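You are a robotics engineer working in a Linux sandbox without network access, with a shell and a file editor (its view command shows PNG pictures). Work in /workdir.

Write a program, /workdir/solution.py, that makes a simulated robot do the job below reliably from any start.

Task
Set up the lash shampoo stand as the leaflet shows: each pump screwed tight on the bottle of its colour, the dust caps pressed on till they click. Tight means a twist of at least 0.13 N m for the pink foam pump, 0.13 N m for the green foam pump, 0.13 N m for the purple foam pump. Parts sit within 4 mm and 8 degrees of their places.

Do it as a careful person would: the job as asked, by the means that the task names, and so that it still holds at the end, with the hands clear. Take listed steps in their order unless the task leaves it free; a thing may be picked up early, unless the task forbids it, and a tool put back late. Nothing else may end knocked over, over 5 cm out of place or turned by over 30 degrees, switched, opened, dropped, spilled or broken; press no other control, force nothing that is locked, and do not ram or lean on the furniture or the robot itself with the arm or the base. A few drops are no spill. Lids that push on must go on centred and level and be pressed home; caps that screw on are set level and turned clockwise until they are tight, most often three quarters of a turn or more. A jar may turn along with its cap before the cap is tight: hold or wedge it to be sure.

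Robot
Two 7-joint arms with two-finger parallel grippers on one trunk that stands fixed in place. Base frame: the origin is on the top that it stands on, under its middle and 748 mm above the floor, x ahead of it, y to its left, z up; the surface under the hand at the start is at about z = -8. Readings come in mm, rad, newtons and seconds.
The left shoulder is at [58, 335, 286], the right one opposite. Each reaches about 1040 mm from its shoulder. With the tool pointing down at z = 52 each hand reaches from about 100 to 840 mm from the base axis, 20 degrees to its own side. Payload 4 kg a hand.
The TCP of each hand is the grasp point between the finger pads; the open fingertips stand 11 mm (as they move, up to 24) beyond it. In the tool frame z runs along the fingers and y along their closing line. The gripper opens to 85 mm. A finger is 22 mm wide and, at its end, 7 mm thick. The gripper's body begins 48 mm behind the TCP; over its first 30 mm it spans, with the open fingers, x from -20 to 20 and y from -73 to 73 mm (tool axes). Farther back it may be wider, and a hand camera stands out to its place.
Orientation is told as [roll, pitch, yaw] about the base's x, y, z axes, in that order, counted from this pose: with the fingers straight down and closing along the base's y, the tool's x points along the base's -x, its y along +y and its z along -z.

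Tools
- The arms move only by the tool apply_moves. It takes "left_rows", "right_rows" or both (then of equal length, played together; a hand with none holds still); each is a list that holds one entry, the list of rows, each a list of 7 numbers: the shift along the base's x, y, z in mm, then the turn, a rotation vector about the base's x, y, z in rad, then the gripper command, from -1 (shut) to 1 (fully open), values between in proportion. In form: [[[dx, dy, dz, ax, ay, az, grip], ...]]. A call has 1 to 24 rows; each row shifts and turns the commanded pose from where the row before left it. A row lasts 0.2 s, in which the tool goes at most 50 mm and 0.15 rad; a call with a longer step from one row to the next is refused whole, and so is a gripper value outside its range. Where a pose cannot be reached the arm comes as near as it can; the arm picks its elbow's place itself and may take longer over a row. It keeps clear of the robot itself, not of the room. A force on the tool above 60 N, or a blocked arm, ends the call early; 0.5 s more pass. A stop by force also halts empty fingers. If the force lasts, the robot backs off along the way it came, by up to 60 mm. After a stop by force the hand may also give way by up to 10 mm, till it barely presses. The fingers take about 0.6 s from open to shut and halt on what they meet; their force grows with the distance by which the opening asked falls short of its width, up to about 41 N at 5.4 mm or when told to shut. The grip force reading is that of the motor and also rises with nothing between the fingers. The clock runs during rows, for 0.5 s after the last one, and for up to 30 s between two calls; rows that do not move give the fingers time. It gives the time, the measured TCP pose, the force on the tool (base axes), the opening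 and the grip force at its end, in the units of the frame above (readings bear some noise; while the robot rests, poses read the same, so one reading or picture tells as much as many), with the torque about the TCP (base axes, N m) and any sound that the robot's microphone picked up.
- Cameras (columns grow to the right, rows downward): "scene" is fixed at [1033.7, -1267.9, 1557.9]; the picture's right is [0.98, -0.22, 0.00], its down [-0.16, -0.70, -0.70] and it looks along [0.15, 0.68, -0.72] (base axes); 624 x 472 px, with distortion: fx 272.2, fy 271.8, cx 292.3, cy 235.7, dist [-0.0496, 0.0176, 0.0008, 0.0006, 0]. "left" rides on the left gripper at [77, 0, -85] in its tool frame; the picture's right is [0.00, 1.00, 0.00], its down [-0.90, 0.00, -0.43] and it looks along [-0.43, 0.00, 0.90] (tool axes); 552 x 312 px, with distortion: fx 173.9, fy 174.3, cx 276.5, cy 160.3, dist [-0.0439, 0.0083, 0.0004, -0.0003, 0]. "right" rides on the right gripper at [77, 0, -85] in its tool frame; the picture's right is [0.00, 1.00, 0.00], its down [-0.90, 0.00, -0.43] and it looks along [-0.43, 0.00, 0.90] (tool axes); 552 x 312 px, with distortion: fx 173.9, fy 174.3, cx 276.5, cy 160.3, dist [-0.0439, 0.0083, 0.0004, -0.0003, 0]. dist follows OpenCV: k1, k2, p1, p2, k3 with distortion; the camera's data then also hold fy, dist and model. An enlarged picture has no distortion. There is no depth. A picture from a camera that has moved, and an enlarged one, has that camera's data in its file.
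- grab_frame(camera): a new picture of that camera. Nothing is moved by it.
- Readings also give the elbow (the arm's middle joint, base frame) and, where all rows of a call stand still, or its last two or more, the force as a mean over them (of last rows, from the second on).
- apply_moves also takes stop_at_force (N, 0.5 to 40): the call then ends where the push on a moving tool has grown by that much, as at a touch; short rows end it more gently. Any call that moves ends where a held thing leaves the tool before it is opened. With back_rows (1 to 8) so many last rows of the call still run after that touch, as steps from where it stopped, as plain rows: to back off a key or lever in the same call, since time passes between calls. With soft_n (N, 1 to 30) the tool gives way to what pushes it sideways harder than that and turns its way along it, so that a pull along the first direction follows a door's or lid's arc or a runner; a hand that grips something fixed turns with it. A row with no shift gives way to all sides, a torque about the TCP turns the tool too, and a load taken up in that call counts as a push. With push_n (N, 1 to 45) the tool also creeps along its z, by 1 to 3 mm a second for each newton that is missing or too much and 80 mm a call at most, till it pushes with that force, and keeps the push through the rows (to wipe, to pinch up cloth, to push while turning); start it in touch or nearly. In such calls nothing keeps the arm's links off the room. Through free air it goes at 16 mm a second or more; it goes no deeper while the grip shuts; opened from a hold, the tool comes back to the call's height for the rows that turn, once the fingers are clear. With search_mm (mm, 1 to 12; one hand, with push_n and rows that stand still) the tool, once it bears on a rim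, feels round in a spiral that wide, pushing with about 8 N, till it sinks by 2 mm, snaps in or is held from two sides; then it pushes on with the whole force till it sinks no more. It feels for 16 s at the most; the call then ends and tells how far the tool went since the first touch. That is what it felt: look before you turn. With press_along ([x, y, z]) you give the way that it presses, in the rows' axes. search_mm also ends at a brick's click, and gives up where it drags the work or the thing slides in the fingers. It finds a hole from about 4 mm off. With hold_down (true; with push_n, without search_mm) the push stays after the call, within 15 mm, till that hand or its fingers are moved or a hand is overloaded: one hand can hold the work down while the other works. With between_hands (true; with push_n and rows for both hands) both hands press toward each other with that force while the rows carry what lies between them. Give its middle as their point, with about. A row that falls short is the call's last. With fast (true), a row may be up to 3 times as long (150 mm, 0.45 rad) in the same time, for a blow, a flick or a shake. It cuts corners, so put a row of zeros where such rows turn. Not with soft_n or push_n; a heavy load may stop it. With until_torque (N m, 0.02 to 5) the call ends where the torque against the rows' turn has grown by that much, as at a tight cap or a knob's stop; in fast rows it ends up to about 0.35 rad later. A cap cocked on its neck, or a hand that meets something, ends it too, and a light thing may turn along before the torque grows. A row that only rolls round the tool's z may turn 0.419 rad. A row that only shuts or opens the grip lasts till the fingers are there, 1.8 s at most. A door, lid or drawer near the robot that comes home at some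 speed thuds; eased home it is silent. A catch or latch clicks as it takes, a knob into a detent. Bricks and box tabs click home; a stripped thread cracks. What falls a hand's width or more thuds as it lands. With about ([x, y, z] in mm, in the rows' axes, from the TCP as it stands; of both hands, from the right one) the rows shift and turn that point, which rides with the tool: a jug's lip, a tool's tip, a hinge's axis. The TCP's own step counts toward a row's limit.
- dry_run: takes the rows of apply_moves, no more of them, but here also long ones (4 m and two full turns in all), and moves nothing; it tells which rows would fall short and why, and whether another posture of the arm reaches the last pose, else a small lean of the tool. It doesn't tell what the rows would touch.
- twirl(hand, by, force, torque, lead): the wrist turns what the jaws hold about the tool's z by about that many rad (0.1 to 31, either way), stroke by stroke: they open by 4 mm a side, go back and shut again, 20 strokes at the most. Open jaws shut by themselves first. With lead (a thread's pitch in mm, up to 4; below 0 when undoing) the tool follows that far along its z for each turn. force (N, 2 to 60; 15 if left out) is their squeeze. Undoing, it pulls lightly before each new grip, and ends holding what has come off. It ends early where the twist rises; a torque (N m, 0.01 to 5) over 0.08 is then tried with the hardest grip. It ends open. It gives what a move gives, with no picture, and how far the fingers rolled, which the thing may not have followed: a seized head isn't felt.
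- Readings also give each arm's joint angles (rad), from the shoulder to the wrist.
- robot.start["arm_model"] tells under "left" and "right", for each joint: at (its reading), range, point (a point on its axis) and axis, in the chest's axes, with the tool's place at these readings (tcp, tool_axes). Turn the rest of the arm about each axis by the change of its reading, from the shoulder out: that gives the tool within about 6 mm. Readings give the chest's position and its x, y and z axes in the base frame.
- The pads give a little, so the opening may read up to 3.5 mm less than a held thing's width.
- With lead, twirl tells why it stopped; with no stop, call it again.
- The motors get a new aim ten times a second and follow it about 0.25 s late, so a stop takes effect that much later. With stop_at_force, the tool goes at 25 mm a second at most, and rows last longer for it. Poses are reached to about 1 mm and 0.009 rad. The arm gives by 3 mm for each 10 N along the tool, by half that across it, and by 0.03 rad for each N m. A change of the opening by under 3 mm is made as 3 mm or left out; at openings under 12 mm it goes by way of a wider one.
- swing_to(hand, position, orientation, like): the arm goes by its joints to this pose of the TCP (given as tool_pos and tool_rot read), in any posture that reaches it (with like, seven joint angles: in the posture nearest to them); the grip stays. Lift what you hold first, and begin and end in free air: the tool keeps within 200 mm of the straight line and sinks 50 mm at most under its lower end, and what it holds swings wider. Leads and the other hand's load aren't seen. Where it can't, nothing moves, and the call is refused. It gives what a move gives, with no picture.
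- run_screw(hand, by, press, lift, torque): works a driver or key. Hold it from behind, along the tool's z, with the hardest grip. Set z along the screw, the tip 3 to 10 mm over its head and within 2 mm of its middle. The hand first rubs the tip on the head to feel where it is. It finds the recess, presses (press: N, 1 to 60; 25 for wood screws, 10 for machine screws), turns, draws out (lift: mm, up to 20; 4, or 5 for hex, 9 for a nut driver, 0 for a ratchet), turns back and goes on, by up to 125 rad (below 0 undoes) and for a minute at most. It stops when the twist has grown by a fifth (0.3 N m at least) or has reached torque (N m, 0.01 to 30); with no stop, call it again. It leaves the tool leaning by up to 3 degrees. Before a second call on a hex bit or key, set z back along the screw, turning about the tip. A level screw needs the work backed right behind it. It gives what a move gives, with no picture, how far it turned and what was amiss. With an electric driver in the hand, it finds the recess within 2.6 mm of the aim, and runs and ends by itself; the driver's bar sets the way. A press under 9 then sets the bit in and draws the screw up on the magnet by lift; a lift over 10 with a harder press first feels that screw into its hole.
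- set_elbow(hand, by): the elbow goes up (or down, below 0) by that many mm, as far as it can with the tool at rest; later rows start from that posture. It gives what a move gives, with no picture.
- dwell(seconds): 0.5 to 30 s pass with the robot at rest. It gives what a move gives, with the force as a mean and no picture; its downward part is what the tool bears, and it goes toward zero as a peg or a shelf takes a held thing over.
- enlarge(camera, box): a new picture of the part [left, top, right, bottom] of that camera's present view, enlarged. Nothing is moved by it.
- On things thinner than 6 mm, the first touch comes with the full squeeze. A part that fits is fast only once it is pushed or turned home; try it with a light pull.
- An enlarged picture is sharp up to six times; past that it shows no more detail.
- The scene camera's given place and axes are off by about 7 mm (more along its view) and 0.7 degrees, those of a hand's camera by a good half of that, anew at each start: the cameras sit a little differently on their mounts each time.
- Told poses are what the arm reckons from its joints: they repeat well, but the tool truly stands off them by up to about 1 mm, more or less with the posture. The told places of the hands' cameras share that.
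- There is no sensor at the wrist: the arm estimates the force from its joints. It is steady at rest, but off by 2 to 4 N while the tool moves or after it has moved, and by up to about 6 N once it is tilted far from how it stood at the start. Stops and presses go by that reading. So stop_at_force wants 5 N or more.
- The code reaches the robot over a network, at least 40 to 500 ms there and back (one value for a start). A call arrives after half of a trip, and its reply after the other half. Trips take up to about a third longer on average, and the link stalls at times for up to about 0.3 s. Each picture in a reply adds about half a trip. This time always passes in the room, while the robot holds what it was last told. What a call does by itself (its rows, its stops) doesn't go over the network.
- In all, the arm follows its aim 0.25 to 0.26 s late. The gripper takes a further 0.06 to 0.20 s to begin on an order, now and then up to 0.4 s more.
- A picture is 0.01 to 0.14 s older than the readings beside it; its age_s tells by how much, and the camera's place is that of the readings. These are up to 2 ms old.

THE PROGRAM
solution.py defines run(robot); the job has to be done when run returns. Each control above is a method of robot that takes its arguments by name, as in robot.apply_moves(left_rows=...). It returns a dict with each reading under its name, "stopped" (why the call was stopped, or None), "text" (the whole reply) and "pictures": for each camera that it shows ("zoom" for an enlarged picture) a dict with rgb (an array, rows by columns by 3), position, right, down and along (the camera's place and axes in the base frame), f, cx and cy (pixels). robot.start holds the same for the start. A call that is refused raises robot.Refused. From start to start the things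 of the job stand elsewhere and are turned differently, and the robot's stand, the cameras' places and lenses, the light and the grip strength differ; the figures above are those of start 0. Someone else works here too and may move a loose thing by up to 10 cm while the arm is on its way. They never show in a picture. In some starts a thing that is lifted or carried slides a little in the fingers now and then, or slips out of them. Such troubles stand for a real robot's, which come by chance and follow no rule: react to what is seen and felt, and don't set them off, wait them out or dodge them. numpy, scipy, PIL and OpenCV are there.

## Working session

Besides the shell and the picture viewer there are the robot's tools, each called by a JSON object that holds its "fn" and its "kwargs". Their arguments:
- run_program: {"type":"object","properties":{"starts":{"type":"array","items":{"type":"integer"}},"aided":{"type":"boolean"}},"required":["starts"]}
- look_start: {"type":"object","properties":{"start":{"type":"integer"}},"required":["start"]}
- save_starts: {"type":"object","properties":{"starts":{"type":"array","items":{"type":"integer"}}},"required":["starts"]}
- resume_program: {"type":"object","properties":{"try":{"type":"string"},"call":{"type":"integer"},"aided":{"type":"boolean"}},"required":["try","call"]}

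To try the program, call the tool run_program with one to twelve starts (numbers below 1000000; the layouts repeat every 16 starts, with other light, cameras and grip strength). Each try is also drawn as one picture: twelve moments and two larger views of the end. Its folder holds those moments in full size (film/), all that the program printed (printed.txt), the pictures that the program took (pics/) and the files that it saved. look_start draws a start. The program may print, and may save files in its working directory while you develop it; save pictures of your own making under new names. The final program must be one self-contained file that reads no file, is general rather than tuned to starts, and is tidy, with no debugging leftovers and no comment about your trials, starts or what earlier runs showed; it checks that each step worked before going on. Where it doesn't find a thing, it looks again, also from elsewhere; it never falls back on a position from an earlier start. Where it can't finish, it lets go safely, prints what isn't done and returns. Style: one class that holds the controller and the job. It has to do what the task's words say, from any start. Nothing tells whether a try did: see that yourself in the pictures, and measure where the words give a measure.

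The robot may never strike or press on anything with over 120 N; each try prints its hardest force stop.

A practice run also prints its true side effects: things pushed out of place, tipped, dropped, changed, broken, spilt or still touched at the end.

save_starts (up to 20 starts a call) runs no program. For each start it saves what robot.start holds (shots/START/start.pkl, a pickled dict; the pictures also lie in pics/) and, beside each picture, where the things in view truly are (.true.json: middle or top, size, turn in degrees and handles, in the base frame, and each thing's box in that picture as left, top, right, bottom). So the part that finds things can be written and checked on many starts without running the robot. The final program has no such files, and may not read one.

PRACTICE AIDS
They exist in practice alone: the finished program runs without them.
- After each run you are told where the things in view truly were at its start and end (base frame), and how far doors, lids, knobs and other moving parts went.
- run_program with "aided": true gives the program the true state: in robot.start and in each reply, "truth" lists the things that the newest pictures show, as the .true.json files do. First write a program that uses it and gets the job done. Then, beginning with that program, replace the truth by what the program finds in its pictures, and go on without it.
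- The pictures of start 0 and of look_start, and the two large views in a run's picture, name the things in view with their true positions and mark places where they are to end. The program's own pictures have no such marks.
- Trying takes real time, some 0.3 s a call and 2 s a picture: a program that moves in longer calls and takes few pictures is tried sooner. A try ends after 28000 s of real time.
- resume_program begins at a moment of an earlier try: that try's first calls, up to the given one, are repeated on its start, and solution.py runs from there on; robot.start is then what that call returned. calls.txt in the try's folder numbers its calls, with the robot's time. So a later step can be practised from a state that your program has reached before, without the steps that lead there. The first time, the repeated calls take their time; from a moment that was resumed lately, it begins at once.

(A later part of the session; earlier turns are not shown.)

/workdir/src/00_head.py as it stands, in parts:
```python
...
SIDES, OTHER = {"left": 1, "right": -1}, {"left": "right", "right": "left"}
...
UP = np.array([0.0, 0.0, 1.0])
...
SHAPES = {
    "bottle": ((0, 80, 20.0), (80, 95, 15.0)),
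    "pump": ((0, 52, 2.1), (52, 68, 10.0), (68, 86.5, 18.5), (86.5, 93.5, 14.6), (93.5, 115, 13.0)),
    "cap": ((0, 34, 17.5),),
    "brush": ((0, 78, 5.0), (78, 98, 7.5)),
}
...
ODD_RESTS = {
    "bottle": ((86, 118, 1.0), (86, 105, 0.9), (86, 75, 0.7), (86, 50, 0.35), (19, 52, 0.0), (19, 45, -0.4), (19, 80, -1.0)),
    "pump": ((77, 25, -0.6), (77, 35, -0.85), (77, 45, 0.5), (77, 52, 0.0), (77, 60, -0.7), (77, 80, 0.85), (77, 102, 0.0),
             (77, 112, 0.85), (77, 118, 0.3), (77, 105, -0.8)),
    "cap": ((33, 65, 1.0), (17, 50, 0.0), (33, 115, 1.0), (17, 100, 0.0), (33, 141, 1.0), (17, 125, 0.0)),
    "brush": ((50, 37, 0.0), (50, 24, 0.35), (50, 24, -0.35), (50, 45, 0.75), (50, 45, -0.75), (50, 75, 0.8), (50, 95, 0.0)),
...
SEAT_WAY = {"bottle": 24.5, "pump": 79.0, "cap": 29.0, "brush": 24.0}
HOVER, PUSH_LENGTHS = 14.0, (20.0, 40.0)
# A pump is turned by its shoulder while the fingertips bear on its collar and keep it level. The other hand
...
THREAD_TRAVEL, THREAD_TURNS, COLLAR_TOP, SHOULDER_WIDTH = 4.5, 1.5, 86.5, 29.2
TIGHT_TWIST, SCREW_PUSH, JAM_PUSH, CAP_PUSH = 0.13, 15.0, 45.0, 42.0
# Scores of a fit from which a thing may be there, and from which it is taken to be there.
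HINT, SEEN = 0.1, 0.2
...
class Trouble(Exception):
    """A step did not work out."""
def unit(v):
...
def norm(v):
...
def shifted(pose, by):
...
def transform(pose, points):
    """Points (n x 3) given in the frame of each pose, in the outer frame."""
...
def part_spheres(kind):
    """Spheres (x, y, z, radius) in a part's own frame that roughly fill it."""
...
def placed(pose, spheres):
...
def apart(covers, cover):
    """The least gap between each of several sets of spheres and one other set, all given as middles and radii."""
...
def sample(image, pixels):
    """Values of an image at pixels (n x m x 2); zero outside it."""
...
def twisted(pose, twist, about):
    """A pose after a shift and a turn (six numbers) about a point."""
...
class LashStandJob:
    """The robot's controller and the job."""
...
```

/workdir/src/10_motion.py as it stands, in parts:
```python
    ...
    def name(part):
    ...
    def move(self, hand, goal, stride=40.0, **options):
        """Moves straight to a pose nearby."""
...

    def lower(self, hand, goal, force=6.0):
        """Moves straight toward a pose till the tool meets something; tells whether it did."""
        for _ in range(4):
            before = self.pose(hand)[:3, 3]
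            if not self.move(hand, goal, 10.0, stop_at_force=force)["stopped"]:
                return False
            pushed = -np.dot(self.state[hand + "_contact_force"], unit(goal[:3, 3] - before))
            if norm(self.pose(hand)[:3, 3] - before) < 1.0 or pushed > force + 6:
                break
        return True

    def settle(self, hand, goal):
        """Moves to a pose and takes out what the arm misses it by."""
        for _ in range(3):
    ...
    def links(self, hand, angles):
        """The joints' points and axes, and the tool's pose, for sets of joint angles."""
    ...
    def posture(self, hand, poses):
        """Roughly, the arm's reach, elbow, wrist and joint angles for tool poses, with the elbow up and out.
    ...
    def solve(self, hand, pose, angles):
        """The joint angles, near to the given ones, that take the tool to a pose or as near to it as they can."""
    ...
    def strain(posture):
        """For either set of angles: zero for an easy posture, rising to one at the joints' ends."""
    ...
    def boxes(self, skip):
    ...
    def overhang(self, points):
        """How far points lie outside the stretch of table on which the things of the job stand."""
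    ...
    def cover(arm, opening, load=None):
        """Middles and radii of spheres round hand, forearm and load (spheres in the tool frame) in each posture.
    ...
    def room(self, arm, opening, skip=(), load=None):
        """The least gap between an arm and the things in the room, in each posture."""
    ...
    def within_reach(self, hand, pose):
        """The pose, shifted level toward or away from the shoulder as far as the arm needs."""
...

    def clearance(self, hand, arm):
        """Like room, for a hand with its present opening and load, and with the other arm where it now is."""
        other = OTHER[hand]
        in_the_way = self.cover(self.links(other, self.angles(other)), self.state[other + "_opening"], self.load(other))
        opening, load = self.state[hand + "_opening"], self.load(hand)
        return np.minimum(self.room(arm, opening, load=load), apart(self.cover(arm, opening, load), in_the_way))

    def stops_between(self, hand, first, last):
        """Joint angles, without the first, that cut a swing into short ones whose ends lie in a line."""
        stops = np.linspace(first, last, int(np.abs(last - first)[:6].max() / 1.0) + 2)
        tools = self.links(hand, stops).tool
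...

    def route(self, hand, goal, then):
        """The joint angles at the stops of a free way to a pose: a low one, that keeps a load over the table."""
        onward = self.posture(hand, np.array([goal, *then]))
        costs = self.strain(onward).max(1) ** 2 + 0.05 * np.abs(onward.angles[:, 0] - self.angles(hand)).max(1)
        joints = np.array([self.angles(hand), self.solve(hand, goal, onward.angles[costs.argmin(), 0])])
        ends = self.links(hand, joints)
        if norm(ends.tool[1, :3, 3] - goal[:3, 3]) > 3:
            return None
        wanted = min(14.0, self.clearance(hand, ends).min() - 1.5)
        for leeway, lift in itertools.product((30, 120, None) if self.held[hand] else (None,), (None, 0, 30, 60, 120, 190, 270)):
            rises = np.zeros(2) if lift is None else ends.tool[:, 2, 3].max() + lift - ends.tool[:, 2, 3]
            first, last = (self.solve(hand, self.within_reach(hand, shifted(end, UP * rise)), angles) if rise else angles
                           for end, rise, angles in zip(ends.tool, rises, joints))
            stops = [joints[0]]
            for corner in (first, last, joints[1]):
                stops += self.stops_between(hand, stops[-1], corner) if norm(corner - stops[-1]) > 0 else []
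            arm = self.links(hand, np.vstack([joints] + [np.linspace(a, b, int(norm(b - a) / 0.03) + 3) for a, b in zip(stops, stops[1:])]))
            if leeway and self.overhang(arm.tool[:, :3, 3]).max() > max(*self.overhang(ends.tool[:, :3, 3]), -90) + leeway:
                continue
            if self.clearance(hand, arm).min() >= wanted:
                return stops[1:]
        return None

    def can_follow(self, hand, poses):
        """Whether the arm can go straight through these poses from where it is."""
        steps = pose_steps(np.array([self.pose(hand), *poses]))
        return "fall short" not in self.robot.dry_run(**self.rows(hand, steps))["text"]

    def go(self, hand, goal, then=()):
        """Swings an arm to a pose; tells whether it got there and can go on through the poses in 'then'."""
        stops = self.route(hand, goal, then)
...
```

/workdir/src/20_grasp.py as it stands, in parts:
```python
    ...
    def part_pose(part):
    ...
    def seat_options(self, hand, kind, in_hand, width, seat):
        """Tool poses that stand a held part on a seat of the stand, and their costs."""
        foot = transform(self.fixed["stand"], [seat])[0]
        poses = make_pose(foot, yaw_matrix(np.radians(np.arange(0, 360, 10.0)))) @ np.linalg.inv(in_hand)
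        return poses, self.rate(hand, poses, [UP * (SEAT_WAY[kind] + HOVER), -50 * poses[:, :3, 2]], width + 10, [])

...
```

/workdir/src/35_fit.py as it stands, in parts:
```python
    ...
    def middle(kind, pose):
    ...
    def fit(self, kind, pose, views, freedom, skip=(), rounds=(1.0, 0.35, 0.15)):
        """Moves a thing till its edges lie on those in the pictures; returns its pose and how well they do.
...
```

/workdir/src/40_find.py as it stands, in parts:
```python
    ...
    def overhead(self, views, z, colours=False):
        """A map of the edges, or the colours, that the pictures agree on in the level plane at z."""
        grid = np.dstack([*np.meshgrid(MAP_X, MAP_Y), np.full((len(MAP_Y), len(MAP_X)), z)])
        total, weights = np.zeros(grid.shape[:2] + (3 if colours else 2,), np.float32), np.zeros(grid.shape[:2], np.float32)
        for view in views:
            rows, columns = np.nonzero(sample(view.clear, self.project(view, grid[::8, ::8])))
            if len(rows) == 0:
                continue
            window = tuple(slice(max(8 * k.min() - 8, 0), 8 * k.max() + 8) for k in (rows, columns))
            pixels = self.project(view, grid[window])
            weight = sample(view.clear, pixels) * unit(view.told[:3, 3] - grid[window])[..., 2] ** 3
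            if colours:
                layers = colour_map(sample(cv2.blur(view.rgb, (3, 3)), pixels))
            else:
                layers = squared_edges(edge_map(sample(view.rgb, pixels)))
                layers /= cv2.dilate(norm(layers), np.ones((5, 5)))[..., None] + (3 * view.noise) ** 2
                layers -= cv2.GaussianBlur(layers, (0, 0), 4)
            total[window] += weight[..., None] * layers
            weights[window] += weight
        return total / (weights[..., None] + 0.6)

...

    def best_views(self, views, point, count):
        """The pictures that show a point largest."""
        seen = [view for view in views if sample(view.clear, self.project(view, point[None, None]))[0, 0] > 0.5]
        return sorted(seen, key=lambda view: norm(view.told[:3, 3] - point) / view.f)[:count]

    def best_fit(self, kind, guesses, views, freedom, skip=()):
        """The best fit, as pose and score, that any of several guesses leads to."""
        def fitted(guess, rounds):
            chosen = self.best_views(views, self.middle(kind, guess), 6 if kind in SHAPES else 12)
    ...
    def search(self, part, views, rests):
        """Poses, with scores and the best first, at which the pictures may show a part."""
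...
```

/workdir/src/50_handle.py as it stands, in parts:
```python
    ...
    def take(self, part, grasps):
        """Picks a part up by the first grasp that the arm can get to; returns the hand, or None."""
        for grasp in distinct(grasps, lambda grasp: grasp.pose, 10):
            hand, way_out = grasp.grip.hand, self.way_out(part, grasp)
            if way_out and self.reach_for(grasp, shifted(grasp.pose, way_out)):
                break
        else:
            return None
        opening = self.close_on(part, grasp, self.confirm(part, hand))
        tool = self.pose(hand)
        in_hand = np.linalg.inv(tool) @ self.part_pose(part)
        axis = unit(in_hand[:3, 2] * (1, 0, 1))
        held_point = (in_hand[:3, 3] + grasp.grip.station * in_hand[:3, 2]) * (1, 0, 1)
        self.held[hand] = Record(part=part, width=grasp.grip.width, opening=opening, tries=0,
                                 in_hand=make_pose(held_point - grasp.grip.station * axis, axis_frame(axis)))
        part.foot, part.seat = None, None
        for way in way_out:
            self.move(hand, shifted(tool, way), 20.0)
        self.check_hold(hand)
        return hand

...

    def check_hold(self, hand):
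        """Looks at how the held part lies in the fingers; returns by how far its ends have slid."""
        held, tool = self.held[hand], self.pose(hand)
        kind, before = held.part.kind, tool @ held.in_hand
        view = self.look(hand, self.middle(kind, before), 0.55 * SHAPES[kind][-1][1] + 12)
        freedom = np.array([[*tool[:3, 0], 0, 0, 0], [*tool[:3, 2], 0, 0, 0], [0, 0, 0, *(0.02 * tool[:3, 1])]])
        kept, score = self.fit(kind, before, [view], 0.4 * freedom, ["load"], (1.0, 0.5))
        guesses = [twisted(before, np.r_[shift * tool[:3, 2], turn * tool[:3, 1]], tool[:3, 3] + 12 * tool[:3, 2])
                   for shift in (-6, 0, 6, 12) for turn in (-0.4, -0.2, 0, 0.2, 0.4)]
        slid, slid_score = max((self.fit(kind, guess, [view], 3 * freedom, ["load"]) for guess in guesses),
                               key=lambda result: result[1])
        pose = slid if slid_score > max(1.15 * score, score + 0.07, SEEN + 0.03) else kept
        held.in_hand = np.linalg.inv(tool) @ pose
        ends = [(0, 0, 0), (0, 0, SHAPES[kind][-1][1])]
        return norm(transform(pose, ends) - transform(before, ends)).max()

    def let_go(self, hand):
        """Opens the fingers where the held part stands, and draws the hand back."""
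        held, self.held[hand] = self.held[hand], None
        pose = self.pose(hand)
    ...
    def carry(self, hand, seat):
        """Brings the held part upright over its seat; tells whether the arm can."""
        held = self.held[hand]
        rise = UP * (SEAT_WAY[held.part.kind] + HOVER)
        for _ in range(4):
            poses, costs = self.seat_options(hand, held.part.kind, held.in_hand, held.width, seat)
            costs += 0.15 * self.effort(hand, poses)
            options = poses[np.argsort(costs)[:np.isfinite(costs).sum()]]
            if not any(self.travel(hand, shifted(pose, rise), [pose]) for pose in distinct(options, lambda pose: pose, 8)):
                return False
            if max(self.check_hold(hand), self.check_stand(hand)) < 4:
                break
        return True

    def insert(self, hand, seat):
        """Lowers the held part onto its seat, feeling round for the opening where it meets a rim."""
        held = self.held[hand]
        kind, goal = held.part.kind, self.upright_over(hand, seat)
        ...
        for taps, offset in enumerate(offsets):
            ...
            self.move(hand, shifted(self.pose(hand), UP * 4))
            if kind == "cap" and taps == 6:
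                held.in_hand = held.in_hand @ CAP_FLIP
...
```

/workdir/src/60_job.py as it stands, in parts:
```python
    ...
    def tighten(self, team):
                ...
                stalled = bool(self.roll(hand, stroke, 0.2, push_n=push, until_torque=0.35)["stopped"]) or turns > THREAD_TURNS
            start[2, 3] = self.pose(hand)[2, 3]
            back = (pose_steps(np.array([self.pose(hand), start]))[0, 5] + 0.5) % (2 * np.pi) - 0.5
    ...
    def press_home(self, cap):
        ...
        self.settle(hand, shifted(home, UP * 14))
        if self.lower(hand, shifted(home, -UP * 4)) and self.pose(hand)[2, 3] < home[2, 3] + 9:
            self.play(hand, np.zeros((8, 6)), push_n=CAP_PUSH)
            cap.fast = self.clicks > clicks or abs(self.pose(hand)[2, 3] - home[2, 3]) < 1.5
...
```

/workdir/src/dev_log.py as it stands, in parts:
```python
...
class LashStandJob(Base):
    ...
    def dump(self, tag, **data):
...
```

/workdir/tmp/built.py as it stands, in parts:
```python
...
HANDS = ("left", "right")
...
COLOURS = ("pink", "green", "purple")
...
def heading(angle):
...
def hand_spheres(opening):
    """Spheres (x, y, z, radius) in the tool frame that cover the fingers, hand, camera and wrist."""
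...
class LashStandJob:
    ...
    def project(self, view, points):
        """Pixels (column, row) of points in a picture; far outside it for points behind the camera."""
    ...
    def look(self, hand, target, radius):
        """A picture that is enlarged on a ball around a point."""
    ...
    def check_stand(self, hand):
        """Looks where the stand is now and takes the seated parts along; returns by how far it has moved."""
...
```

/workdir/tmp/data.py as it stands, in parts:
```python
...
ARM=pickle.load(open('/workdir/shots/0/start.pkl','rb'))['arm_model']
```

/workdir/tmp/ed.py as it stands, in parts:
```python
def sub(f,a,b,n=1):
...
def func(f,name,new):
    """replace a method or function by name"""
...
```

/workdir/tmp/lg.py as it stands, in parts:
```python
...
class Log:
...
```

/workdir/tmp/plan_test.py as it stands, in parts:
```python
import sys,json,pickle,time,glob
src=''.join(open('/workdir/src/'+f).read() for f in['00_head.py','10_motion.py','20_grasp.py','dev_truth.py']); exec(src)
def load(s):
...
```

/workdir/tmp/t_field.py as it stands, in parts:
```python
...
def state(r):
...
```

```bash
cd /workdir && cp -r src tmp/src_034 && cat > tmp/e1.py <<'E'
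exec(open('/workdir/tmp/ed.py').read())
func('10_motion.py','lower','''
    def lower(self, hand, goal, force=6.0):
        """Moves straight toward a pose till the tool meets something; tells whether it did."""
        for _ in range(4):
            before, idle = self.pose(hand)[:3, 3], np.array(self.state[hand + "_contact_force"])
            stopped = self.move(hand, goal, 10.0, stop_at_force=force)["stopped"]
            pushed = np.dot(idle - self.state[hand + "_contact_force"], unit(goal[:3, 3] - before))
            if pushed > force + 1 or not stopped:
                return pushed > force + 1
            if norm(self.pose(hand)[:3, 3] - before) < 1.0:
                break
        return True
''')
sub('00_head.py','HOVER, PUSH_LENGTHS = 14.0, (20.0, 40.0)','''# The gap that is kept from things on the way, and how far each kind may slide down in the fingers.
MARGIN, SAG = 14.0, {"bottle": 24.0, "pump": 0.0, "cap": 0.0, "brush": 10.0}
PUSH_LENGTHS = (20.0, 40.0)''')
sub('20_grasp.py','(SEAT_WAY[kind] + HOVER)','(SEAT_WAY[kind] + SAG[kind] + MARGIN)')
sub('50_handle.py','rise = UP * (SEAT_WAY[held.part.kind] + HOVER)','rise = UP * (SEAT_WAY[held.part.kind] + SAG[held.part.kind] + MARGIN)')
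func('10_motion.py','clearance','''
    def clearance(self, hand, arm):
        """Like room, for a hand with its present opening and load, and with the other arm where it now is."""
        other, held = OTHER[hand], self.held[hand]
        in_the_way = self.cover(self.links(other, self.angles(other)), self.state[other + "_opening"], self.load(other))
        opening, load = self.state[hand + "_opening"], self.load(hand)
        sagged = self.gaps(transform(arm.tool, load[:, :3]) - UP * (SAG[held.part.kind] if held else 0)) - load[:, 3]
        return np.min([self.room(arm, opening, load=load), apart(self.cover(arm, opening, load), in_the_way),
                       sagged.min(-1, initial=np.inf)], 0)
''')
func('10_motion.py','route','''
    def route(self, hand, goal, then):
        """The joint angles at the stops of a free way to a pose: a low one, that keeps a load over the table."""
        onward = self.posture(hand, np.array([goal, *then]))
        costs = self.strain(onward).max(1) ** 2 + 0.05 * np.abs(onward.angles[:, 0] - self.angles(hand)).max(1)
        joints = np.array([self.angles(hand), self.solve(hand, goal, onward.angles[costs.argmin(), 0])])
        ends = self.links(hand, joints).tool
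        if norm(ends[1, :3, 3] - goal[:3, 3]) > 3:
            return None
        at_ends, best, best_cost = self.clearance(hand, self.links(hand, joints)) - 1.5, None, np.inf
        for rank, (lift, back) in enumerate([(None, 0), *itertools.product((0, 30, 60, 120, 190, 270), (0, 70))]):
            if rank / 3 >= best_cost:
                break
            rises = np.zeros(2) if lift is None else ends[:, 2, 3].max() + lift - ends[:, 2, 3]
            corners = shifted(ends, np.outer(rises, UP) - back * ends[:, :3, 2] * (1, 1, 0))
            first, last = (self.solve(hand, self.within_reach(hand, corner), angles) if rise else angles
                           for corner, rise, angles in zip(corners, rises, joints))
            stops = [joints[0]]
            for corner in (first, last, joints[1]):
                stops += self.stops_between(hand, stops[-1], corner) if norm(corner - stops[-1]) > 0 else []
            arm = self.links(hand, np.vstack([joints] + [np.linspace(a, b, int(norm(b - a) / 0.03) + 3) for a, b in zip(stops, stops[1:])]))
            gaps, path = self.clearance(hand, arm), arm.tool[:, :3, 3]
            wanted = np.minimum((at_ends + cdist(path, ends[:, :3, 3]) / 5).min(1), MARGIN - 1.5)
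            cost = rank / 3 + max((wanted - gaps).max(), 0)
            if self.held[hand]:
                cost += max(self.overhang(path).max() - max(*self.overhang(path[:2]), -90) - 30, 0) / 20
            if gaps.min() >= min(4, *at_ends) and cost < best_cost:
                best, best_cost = stops[1:], cost
        return best
''')
func('50_handle.py','check_hold','''
    def check_hold(self, hand):
        """Looks at how the held part lies in the fingers; returns by how far its ends have slid."""
        held, tool = self.held[hand], self.pose(hand)
        kind, before = held.part.kind, tool @ held.in_hand
        view = self.look(hand, self.middle(kind, before), 0.55 * SHAPES[kind][-1][1] + 12)
        freedom = np.array([[*tool[:3, 0], 0, 0, 0], [*tool[:3, 2], 0, 0, 0], [0, 0, 0, *(0.02 * tool[:3, 1])]])
        kept, score = self.fit(kind, before, [view], 0.4 * freedom, ["load"], (1.0, 0.5))
        shifts = [out * tool[:3, 2] for out in (-6, 0, 6, 12)]
        shifts += [along * before[:3, 2] for along in (-32, -24, -16, -8, 8, 16, 24) if abs(along) < 1.5 * SAG[kind] + 9]
        guesses = [twisted(before, np.r_[shift, turn * tool[:3, 1]], tool[:3, 3] + 12 * tool[:3, 2] - shift)
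                   for shift in shifts for turn in (-0.4, -0.2, 0, 0.2, 0.4)]
        slid, slid_score = max((self.fit(kind, guess, [view], 3 * freedom, ["load"]) for guess in guesses),
                               key=lambda result: result[1])
        pose = slid if slid_score > max(1.15 * score, score + 0.07, SEEN + 0.03) else kept
        held.in_hand = np.linalg.inv(tool) @ pose
        ends = [(0, 0, 0), (0, 0, SHAPES[kind][-1][1])]
        return norm(transform(pose, ends) - transform(before, ends)).max()
''')
sub('50_handle.py','''            if kind == "cap" and taps == 6:''','''            if taps % 5 == 0 and max(self.check_hold(hand), self.check_stand(hand)) > 4:
                raise Trouble(f"the {self.name(held.part)} or the stand has shifted")
            if kind == "cap" and taps == 6:''')
sub('60_job.py','start[2, 3] = self.pose(hand)[2, 3]','start[2, 3] = min(start[2, 3], self.pose(hand)[2, 3])')
sub('60_job.py','''        if self.lower(hand, shifted(home, -UP * 4)) and self.pose(hand)[2, 3] < home[2, 3] + 9:
''','''        if self.lower(hand, shifted(home, -UP * 9)) and self.pose(hand)[2, 3] < home[2, 3] + 9:
''')
sub('00_head.py','0.13, 15.0, 45.0, 42.0','0.13, 15.0, 45.0, 45.0')
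# occlusion
func('35_fit.py','hidden','''
    def screened(self, eye, points, skip=(), above=-np.inf):
        """Whether a fixed thing, of those that reach above a height, stands between the eye and each point."""
        way, blocked = unit(eye - points), np.zeros(points.shape[:-1], bool)
        for pose, half in self.boxes(skip):
            if pose[2, 3] + np.abs(pose[2, :3]) @ half > above:
                start, step = (points - pose[:3, 3]) @ pose[:3, :3], way @ pose[:3, :3] + 1e-9
                ends = (-half - start) / step, (half - start) / step
                blocked |= np.maximum(np.minimum(*ends).max(-1), 4) < np.minimum(np.maximum(*ends).min(-1), norm(eye - points))
        return blocked

    def hidden(self, eye, points, skip, spheres=()):
        """Whether a known thing, or one of the spheres, stands between the eye and each point."""
        way = unit(eye - points)
        spheres = np.vstack([np.reshape(spheres, (-1, 4))] + [
            placed(self.part_pose(part), part_spheres(part.kind)) for part in self.parts
            if part.foot is not None and not any(part is other for other in skip)
            and norm(part.foot - points.mean(0)) < 330])
        along = way @ spheres[:, :3].T - (way * points).sum(1)[:, None]
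        aside = cdist(points, spheres[:, :3], "sqeuclidean") - np.maximum(along, 0) ** 2
        return (aside < spheres[:, 3] ** 2).any(1) | self.screened(eye, points, skip)
''')
sub('40_find.py','''            weight = sample(view.clear, pixels) * unit(view.told[:3, 3] - grid[window])[..., 2] ** 3
''','''            in_sight = ~self.screened(view.told[:3, 3], grid[window][1::3, 1::3], above=z + 20)
            weight = sample(view.clear, pixels) * unit(view.told[:3, 3] - grid[window])[..., 2] ** 3
            weight *= cv2.resize(in_sight.astype(np.float32), weight.shape[::-1])
''')
func('40_find.py','best_views','''
    def best_views(self, views, point, count):
        """The pictures that show a point largest, first those in which nothing stands before it."""
        seen = [view for view in views if sample(view.clear, self.project(view, point[None, None]))[0, 0] > 0.5]
        eyes = np.reshape([view.told[:3, 3] for view in seen], (-1, 3))
        coarseness = norm(eyes - point) / [view.f for view in seen]
        return [seen[k] for k in np.lexsort([coarseness, self.screened(eyes, point + 0 * eyes, above=point[2] + 20)])[:count]]
''')
E
python3 tmp/e1.py && sed -n 240,252p runs/034_start71/log.txt | cut -c1-200; cat > tmp/t_search.py <<'E'
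exec(open('/workdir/tmp/lg.py').read())
NAMES=dict(bottle='foamer bottle', pump='foam pump', cap='dust cap', brush='cleansing brush')
def truth(L,ids,part):
    T={}
    for i in ids:
        for t in L.raw[i]['truth']:
            if NAMES[part.kind] in t['name'] and (not part.colour or part.colour in t['name']): T[tuple(np.round(np.array(t['centre'])/8))]=t
    return list(T.values())
def judge(part,pose,T):
    c=pose[:3,3]+pose[:3,2]*SHAPES[part.kind][-1][1]/2
    if not T: return 999
    t=min(T,key=lambda t:norm(c-t['centre'])); tilt=np.degrees(np.arccos(np.clip(pose[2,2],-1,1)))
    dt=abs(tilt-t['tilt']); dt=min(dt,abs(180-tilt-t['tilt'])) if part.kind=='cap' else dt
    return norm(c-t['centre'])+dt/3
if __name__=='__main__':
  for run in sys.argv[1:]:
    L=Log(run)
    for tag,n,e in L.ev:
        if tag!='search' or n<137 and os.environ.get('LATE'): continue
        j=LashStandJob.__new__(LashStandJob); j.field=L.field if n>137 else None; j.arm_model=ARM; vars(j).update(pickle.loads(pickle.dumps(e['state'])))
        part=j.parts[e['part']]
        if os.environ.get('KIND',part.kind)!=part.kind or (e['rests']==ODD_RESTS[part.kind] and not os.environ.get('ODD')): continue
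        views=[L.view(i) for i in e['views']]; t=time.time(); r=j.search(part,views,e['rests']); T=truth(L,e['views'],part)
        print(run,n,j.name(part),len(views),len(e['rests']),f'{time.time()-t:.1f}s',' '.join(f'{s:.2f}/{judge(part,p,T):.0f}' for p,s in r[:5]),flush=True)
        if len(L.cache)>80: L.cache={}
E
KIND=pump python3 tmp/t_search.py 034_start72 034_start65
```

```text
[832 1343s cpu78]  search cap 4 [(0.22, [473.0, 700.0, 45.0], 0.0), (0.18, [737.0, 569.0, 47.0], -0.1), (0.15, [486.0, 713.0, 44.0], 1.0), (0.14, [687.0, 674.0, 102.0], 0.0)]
[836 1358s cpu78]  recognise cap 4.0 [834, 836] False 0.09 col 1.00 [443.7 546.2   3.4] moved [-4.9 -5.4 -0.6] err [ -45.8 -117.5  -15.7] tilt 88/0 yaw 6.0
[840 1366s cpu79]  recognise cap 4.0 [838, 840] True 0.24 col 1.00 [489.9 666.8  21.2] moved [ 0.4 -0.4  0.1] err [ 0.9 -0.2 -1.2] tilt 0/0 yaw 6.0
[840 1366s cpu79] grasp left st21 sl0 side1 d10 c2.8 [ 0.  0. 45.]
[845 1374s cpu79] confirm 0.22 moved [-0.2 -0.3  0.2] err [ 0.2 -0.5 -0.7] tilt 0/0 yaw 74.0
[851 1381s cpu79] jaws 30.5 34.1 19.6
[853 1383s cpu79] hold slid 1.6 scores 0.14 0.16 w 34.1 err [ 0.8  0.7 -0.5] tilt 1/0 yaw 75.0
[853 1383s cpu79] carry left
[857 1387s cpu79]  hold slid 0.8 scores 0.23 0.24 w 34.1 err [ 0.2 -0.5  0.1] tilt 0/1 yaw 15.0
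[858 1387s cpu79]  stand moved 0.4 score 0.30 err [ 0.7 -0.2  0.2] tilt 0/0 yaw -163.0
[858 1387s cpu79] insert left
[862 1393s cpu79]     ! ['heard: snap', 'stopped in row 7 (left hand): F'] [613.4, 332.0, 131.8] [-0.4, -0.4, 1.5]
[863 1394s cpu79]     ! ['stopped in row 2 (left hand): F'] [613.4, 331.7, 131.8] [0.7, 0.5, 3.3]
034_start72 135 pink pump 32 3 4.4s 0.16/5 0.08/6 0.08/785 0.06/790 0.06/439
034_start72 135 green pump 32 3 2.3s 0.38/1 0.37/2 0.03/428 0.02/82 0.01/96
034_start72 135 purple pump 32 3 3.7s 0.39/224 0.38/224 0.35/1 0.31/1 0.02/86
034_start72 144 pink pump 4 4 3.2s 0.19/7 0.08/409 0.08/16 0.07/467 0.07/392
034_start72 292 pink pump 4 4 2.3s 0.12/599 0.11/491 0.10/459 0.09/462 0.09/585
034_start72 410 pink pump 32 4 4.9s 0.09/818 0.09/7 0.09/7 0.07/817 0.05/450
034_start72 450 pink pump 4 4 2.8s 0.14/459 0.13/565 0.12/582 0.10/457 0.08/332
034_start72 564 pink pump 32 4 4.7s 0.29/3 0.08/785 0.07/6 0.06/819 0.06/438
034_start72 592 pink pump 4 4 2.9s 0.14/466 0.13/453 0.12/573 0.11/569 0.09/397
034_start72 621 pink pump 4 4 0.5s 0.41/1
034_start72 639 green pump 4 4 0.7s 0.45/1
034_start65 136 pink pump 32 3 5.6s 0.31/2 0.24/3 0.07/635 0.06/478 0.06/459
034_start65 136 green pump 32 3 2.3s 0.12/7 0.07/478 0.07/8 0.04/585 0.03/107
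034_start65 136 purple pump 32 3 2.5s 0.35/1 0.32/2 0.05/85 0.04/356 0.02/76
034_start65 151 green pump 4 4 0.3s 0.04/473
034_start65 314 green pump 4 4 0.3s 0.03/464
034_start65 428 green pump 32 4 2.8s 0.08/2 0.06/478 0.06/8 0.04/587 0.03/64
034_start65 457 green pump 4 4 0.4s 0.02/467
034_start65 571 green pump 32 4 2.7s 0.07/7 0.07/6 0.07/478 0.04/67 0.04/587
034_start65 614 green pump 4 4 1.4s 0.34/3 0.18/11 0.12/358 0.05/57 0.04/75
```

```bash
cd /workdir && ls runs | grep -c . && ls -d runs/*/log.pkl | wc -l && cat > tmp/t_col.py <<'E'
exec(open('/workdir/tmp/t_search.py').read().split("if __name__")[0])
import collections
def chroma(rgb):
    l=np.log(rgb.astype(float)+10); return np.stack([l[...,0]-l[...,1],l[...,2]-l[...,1]],-1)
out={}
for f in sorted(glob.glob('/workdir/runs/03[04]*/log.pkl')):
    run=f.split('/')[-2]; L=Log(run); S=collections.defaultdict(list)
    for tag,n,e in L.ev:
        if tag not in ('recognise','stand'): continue
        j=LashStandJob.__new__(LashStandJob); j.field=None; j.arm_model=ARM; vars(j).update(e['state'])
        for i in e['views']:
            if i not in L.raw: continue
            d=L.raw[i]; v=Record(**d); v.rgb=cv2.imdecode(d['jpg'],1); eye=v.told[:3,3]
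            if tag=='stand':
                for c,p in j.pockets.items():
                    q=transform(j.fixed['stand'],[(p[0],-26,0),(p[0]+14,-30,0)])
                    px=j.project(v,q[None])
                    if not j.hidden(eye,q,['stand'],np.vstack([d['load'],placed(v.tool,hand_spheres(v.opening))[:30]])).any() and (px>5).all() and (px<np.array(v.rgb.shape[1::-1])-5).all():
                        s=sample(cv2.blur(v.rgb,(3,3)),px)[0]; S[v.hand,'dot',c].append(s[0]); S[v.hand,'top',''].append(s[1])
                continue
            part=j.parts[e['part']]
            if not part.colour or judge(part,e['pose'],truth(L,[i],part))>5: continue
            pose=e['pose']; le=(eye-pose[:3,3])@pose[:3,:3]; a=np.arctan2(le[1],le[0])+np.linspace(-.8,.8,7)
            r,st=(18.5,77) if part.kind=='pump' else (14.5,88)
            q=transform(pose,heading(a)*r+UP*st); q=q[~j.hidden(eye,q,[part])]
            if len(q)>4: S[v.hand,part.kind,part.colour].append(np.median(sample(v.rgb,j.project(v,q[None]))[0],0))
    out[run]=dict(S)
    for h in HANDS:
        s=f'{run} {h[0]} '
        if (h,'top','') in S: m=np.median(S[h,'top',''],0); s+=f'top {m.astype(int)} '
        for c in COLOURS:
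            s+='| '
            for k in ('dot','bottle','pump'):
                if (h,k,c) in S:
                    x=chroma(np.array(S[h,k,c])); x=x[norm(x)>.1]
                    if len(x): hu=np.arctan2(x[:,1],x[:,0]); s+=f'{k[0]} {np.median(hu):.2f}/{np.median(norm(x)):.2f} '
        if S: print(s,flush=True)
pickle.dump(out,open('/workdir/tmp/col.pkl','wb'))
E
python3 tmp/t_col.py
```

```text
82
24
030_start48 l top [173 137 108] | d 0.46/0.46 b 0.49/0.58 p 0.52/0.52 | d -2.34/0.61 p -2.28/0.90 | d 1.09/0.70 b 1.10/0.72 p 1.12/0.81 
030_start48 r top [163 128  96] | b 0.54/0.61 | d -2.31/0.70 b -2.33/0.75 | d 1.10/0.72 b 1.14/0.79 
030_start49 l top [160 130 105] | d 0.52/0.37 b 0.38/0.50 p 0.47/0.43 | d -2.39/0.48 b -2.34/0.69 p -2.31/0.58 | d 1.16/0.51 p 1.12/0.65 
030_start49 r top [147 114  87] | d 0.44/0.37 b 0.35/0.56 | d -2.27/0.67 b -2.32/0.82 | d 1.08/0.68 b 1.03/0.66 p 0.94/0.47 
030_start50 l top [188 158 108] | d 0.22/0.44 b 0.22/0.46 p 0.16/0.46 | d -2.40/0.51 b -2.36/0.68 p -2.30/0.72 | d 1.08/0.45 p 1.06/0.65 
030_start50 r top [133 106  69] | d 0.22/0.46 b 0.26/0.50 p 0.09/0.44 | d -2.39/0.65 b -2.34/0.88 p -2.02/0.58 | d 1.06/0.48 b 1.04/0.71 p 0.89/0.51 
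030_start51 l top [170 135  96] | d 0.35/0.40 b 0.26/0.47 p 0.30/0.44 | d -2.31/0.66 b -2.28/0.64 | d 1.04/0.59 p 1.04/0.75 
030_start51 r top [165 130  96] | d 0.35/0.41 b 0.20/0.48 | d -2.32/0.59 b -2.37/0.82 p -2.32/0.76 | d 1.04/0.53 b 1.03/0.59 p 0.94/0.58 
030_start55 l top [187 163 120] | d 0.43/0.30 b 0.29/0.36 p 0.38/0.36 | d -2.46/0.63 b -2.48/0.75 | d 1.15/0.53 b 1.13/0.54 p 1.11/0.52 
030_start55 r top [199 170 125] | | d -2.26/0.35 b -2.40/0.75 | p 0.90/0.41 
030_start56 l top [177 129  85] | d 0.26/0.47 b 0.28/0.59 p 0.17/0.55 | d -2.25/0.50 b -2.16/0.72 p -2.13/0.62 | d 0.95/0.70 b 0.96/0.72 p 0.87/0.62 
030_start56 r top [118  77  78] | d 0.26/0.50 b 0.24/0.65 | d -2.19/0.71 b -2.17/0.80 p -1.89/0.54 | b 0.92/0.74 p 0.71/0.51 
030_start57 l top [175 142  98] | d 0.12/0.30 b 0.10/0.44 p -0.13/0.38 | d -2.20/0.59 b -2.15/0.73 p -2.12/0.69 | d 0.97/0.50 p 0.79/0.42 
030_start57 r top [154 129  87] | b 0.18/0.43 p -0.04/0.36 | d -2.26/0.70 b -2.28/0.86 | d 1.03/0.53 b 1.01/0.55 
030_start59 l top [146 117  78] | d 0.36/0.44 b 0.24/0.45 p 0.35/0.44 | d -2.33/0.74 p -2.32/0.95 | d 1.09/0.66 b 1.07/0.62 p 1.10/0.72 
030_start59 r top [143 115  78] | d 0.41/0.42 b 0.36/0.43 | d -2.36/0.82 b -2.39/0.85 p -2.25/0.77 | d 1.16/0.54 b 1.13/0.77 
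034_start65 l top [220 162 118] | d 0.35/0.44 b 0.20/0.57 p 0.18/0.49 | d -2.20/0.68 b -2.20/0.65 p -2.31/0.81 | d 0.99/0.62 p 0.93/0.68 
034_start65 r top [188 137  91] | d 0.36/0.52 b 0.20/0.58 p -0.35/0.50 | d -2.23/0.87 b -2.33/0.95 p -2.14/0.67 | d 1.01/0.74 b 0.95/0.69 p 0.96/0.79 
034_start66 l top [154 107  73] | d 0.29/0.58 b 0.20/0.56 p 0.13/0.52 | d -2.15/0.81 b -2.16/0.60 p -2.19/0.67 | d 0.95/0.67 p 0.94/0.72 
034_start66 r top [172 117  80] | d 0.32/0.58 b 0.29/0.56 | d -2.13/0.56 b -2.25/0.68 p -2.11/0.56 | d 0.92/0.62 b 0.94/0.66 p 0.82/0.53 
034_start67 l top [172 135  87] | d 0.21/0.45 b 0.24/0.52 p 0.18/0.47 | d -2.32/0.71 b -2.21/0.69 | d 0.99/0.57 p 0.98/0.75 
034_start67 r top [164 128  81] | d 0.14/0.41 b 0.27/0.57 | d -2.28/0.76 b -2.22/0.83 p -2.10/0.80 | d 0.96/0.55 b 0.99/0.69 p 0.81/0.52 
034_start68 l top [175 124  75] | d 0.17/0.54 b 0.23/0.63 p 0.23/0.53 | d -2.17/0.77 p -1.99/0.74 | d 0.89/0.70 p 0.91/0.75 
034_start68 r top [175 128  80] | d 0.20/0.53 b 0.23/0.60 | d -2.20/0.79 b -2.19/0.84 | d 0.91/0.66 b 0.93/0.66 p 0.75/0.53 
034_start69 l top [134 100  68] | d 0.30/0.47 b 0.37/0.45 p 0.41/0.46 | d -2.26/0.66 p -2.22/0.77 | d 1.06/0.53 p 1.09/0.61 
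034_start69 r top [154 114  78] | d 0.24/0.50 | d -2.21/0.66 b -2.18/0.67 p -2.05/0.62 | d 0.97/0.56 b 1.00/0.55 p 0.88/0.46 
034_start71 l top [172 119  88] | d 0.32/0.51 b 0.25/0.60 p 0.19/0.54 | d -2.11/0.75 b -2.17/0.74 p -2.13/0.78 | d 0.95/0.70 b 0.87/0.68 p 0.87/0.71 
034_start71 r | | | 
034_start72 l top [158 137 105] | d 0.48/0.30 b 0.26/0.38 p 0.43/0.43 | d -2.47/0.48 b -2.42/0.72 p -2.37/0.78 | d 1.15/0.55 b 1.09/0.61 p 1.12/0.66 
034_start72 r top [191 166 125] | d 0.37/0.32 b 0.26/0.42 p 0.31/0.39 | d -2.41/0.53 b -2.39/0.72 p -2.26/0.75 | d 1.17/0.40 b 1.05/0.67 p 1.01/0.48 
034_start73 l top [168 130  85] | d 0.29/0.43 b 0.19/0.46 p 0.26/0.46 | d -2.25/0.76 b -2.22/0.76 p -2.27/0.90 | d 1.02/0.67 p 0.92/0.60 
034_start73 r top [170 136  95] | d 0.33/0.36 b 0.23/0.51 p 0.11/0.42 | d -2.28/0.71 b -2.32/0.87 | d 1.08/0.45 b 1.01/0.64 
034_start79 l top [162 130  84] | d 0.19/0.37 b 0.10/0.46 p 0.15/0.38 | d -2.30/0.73 b -2.32/0.76 p -2.27/0.68 | d 1.00/0.61 b 0.96/0.52 p 0.92/0.61 
034_start79 r top [161 136  93] | p 0.00/0.38 | d -2.36/0.65 | 
```

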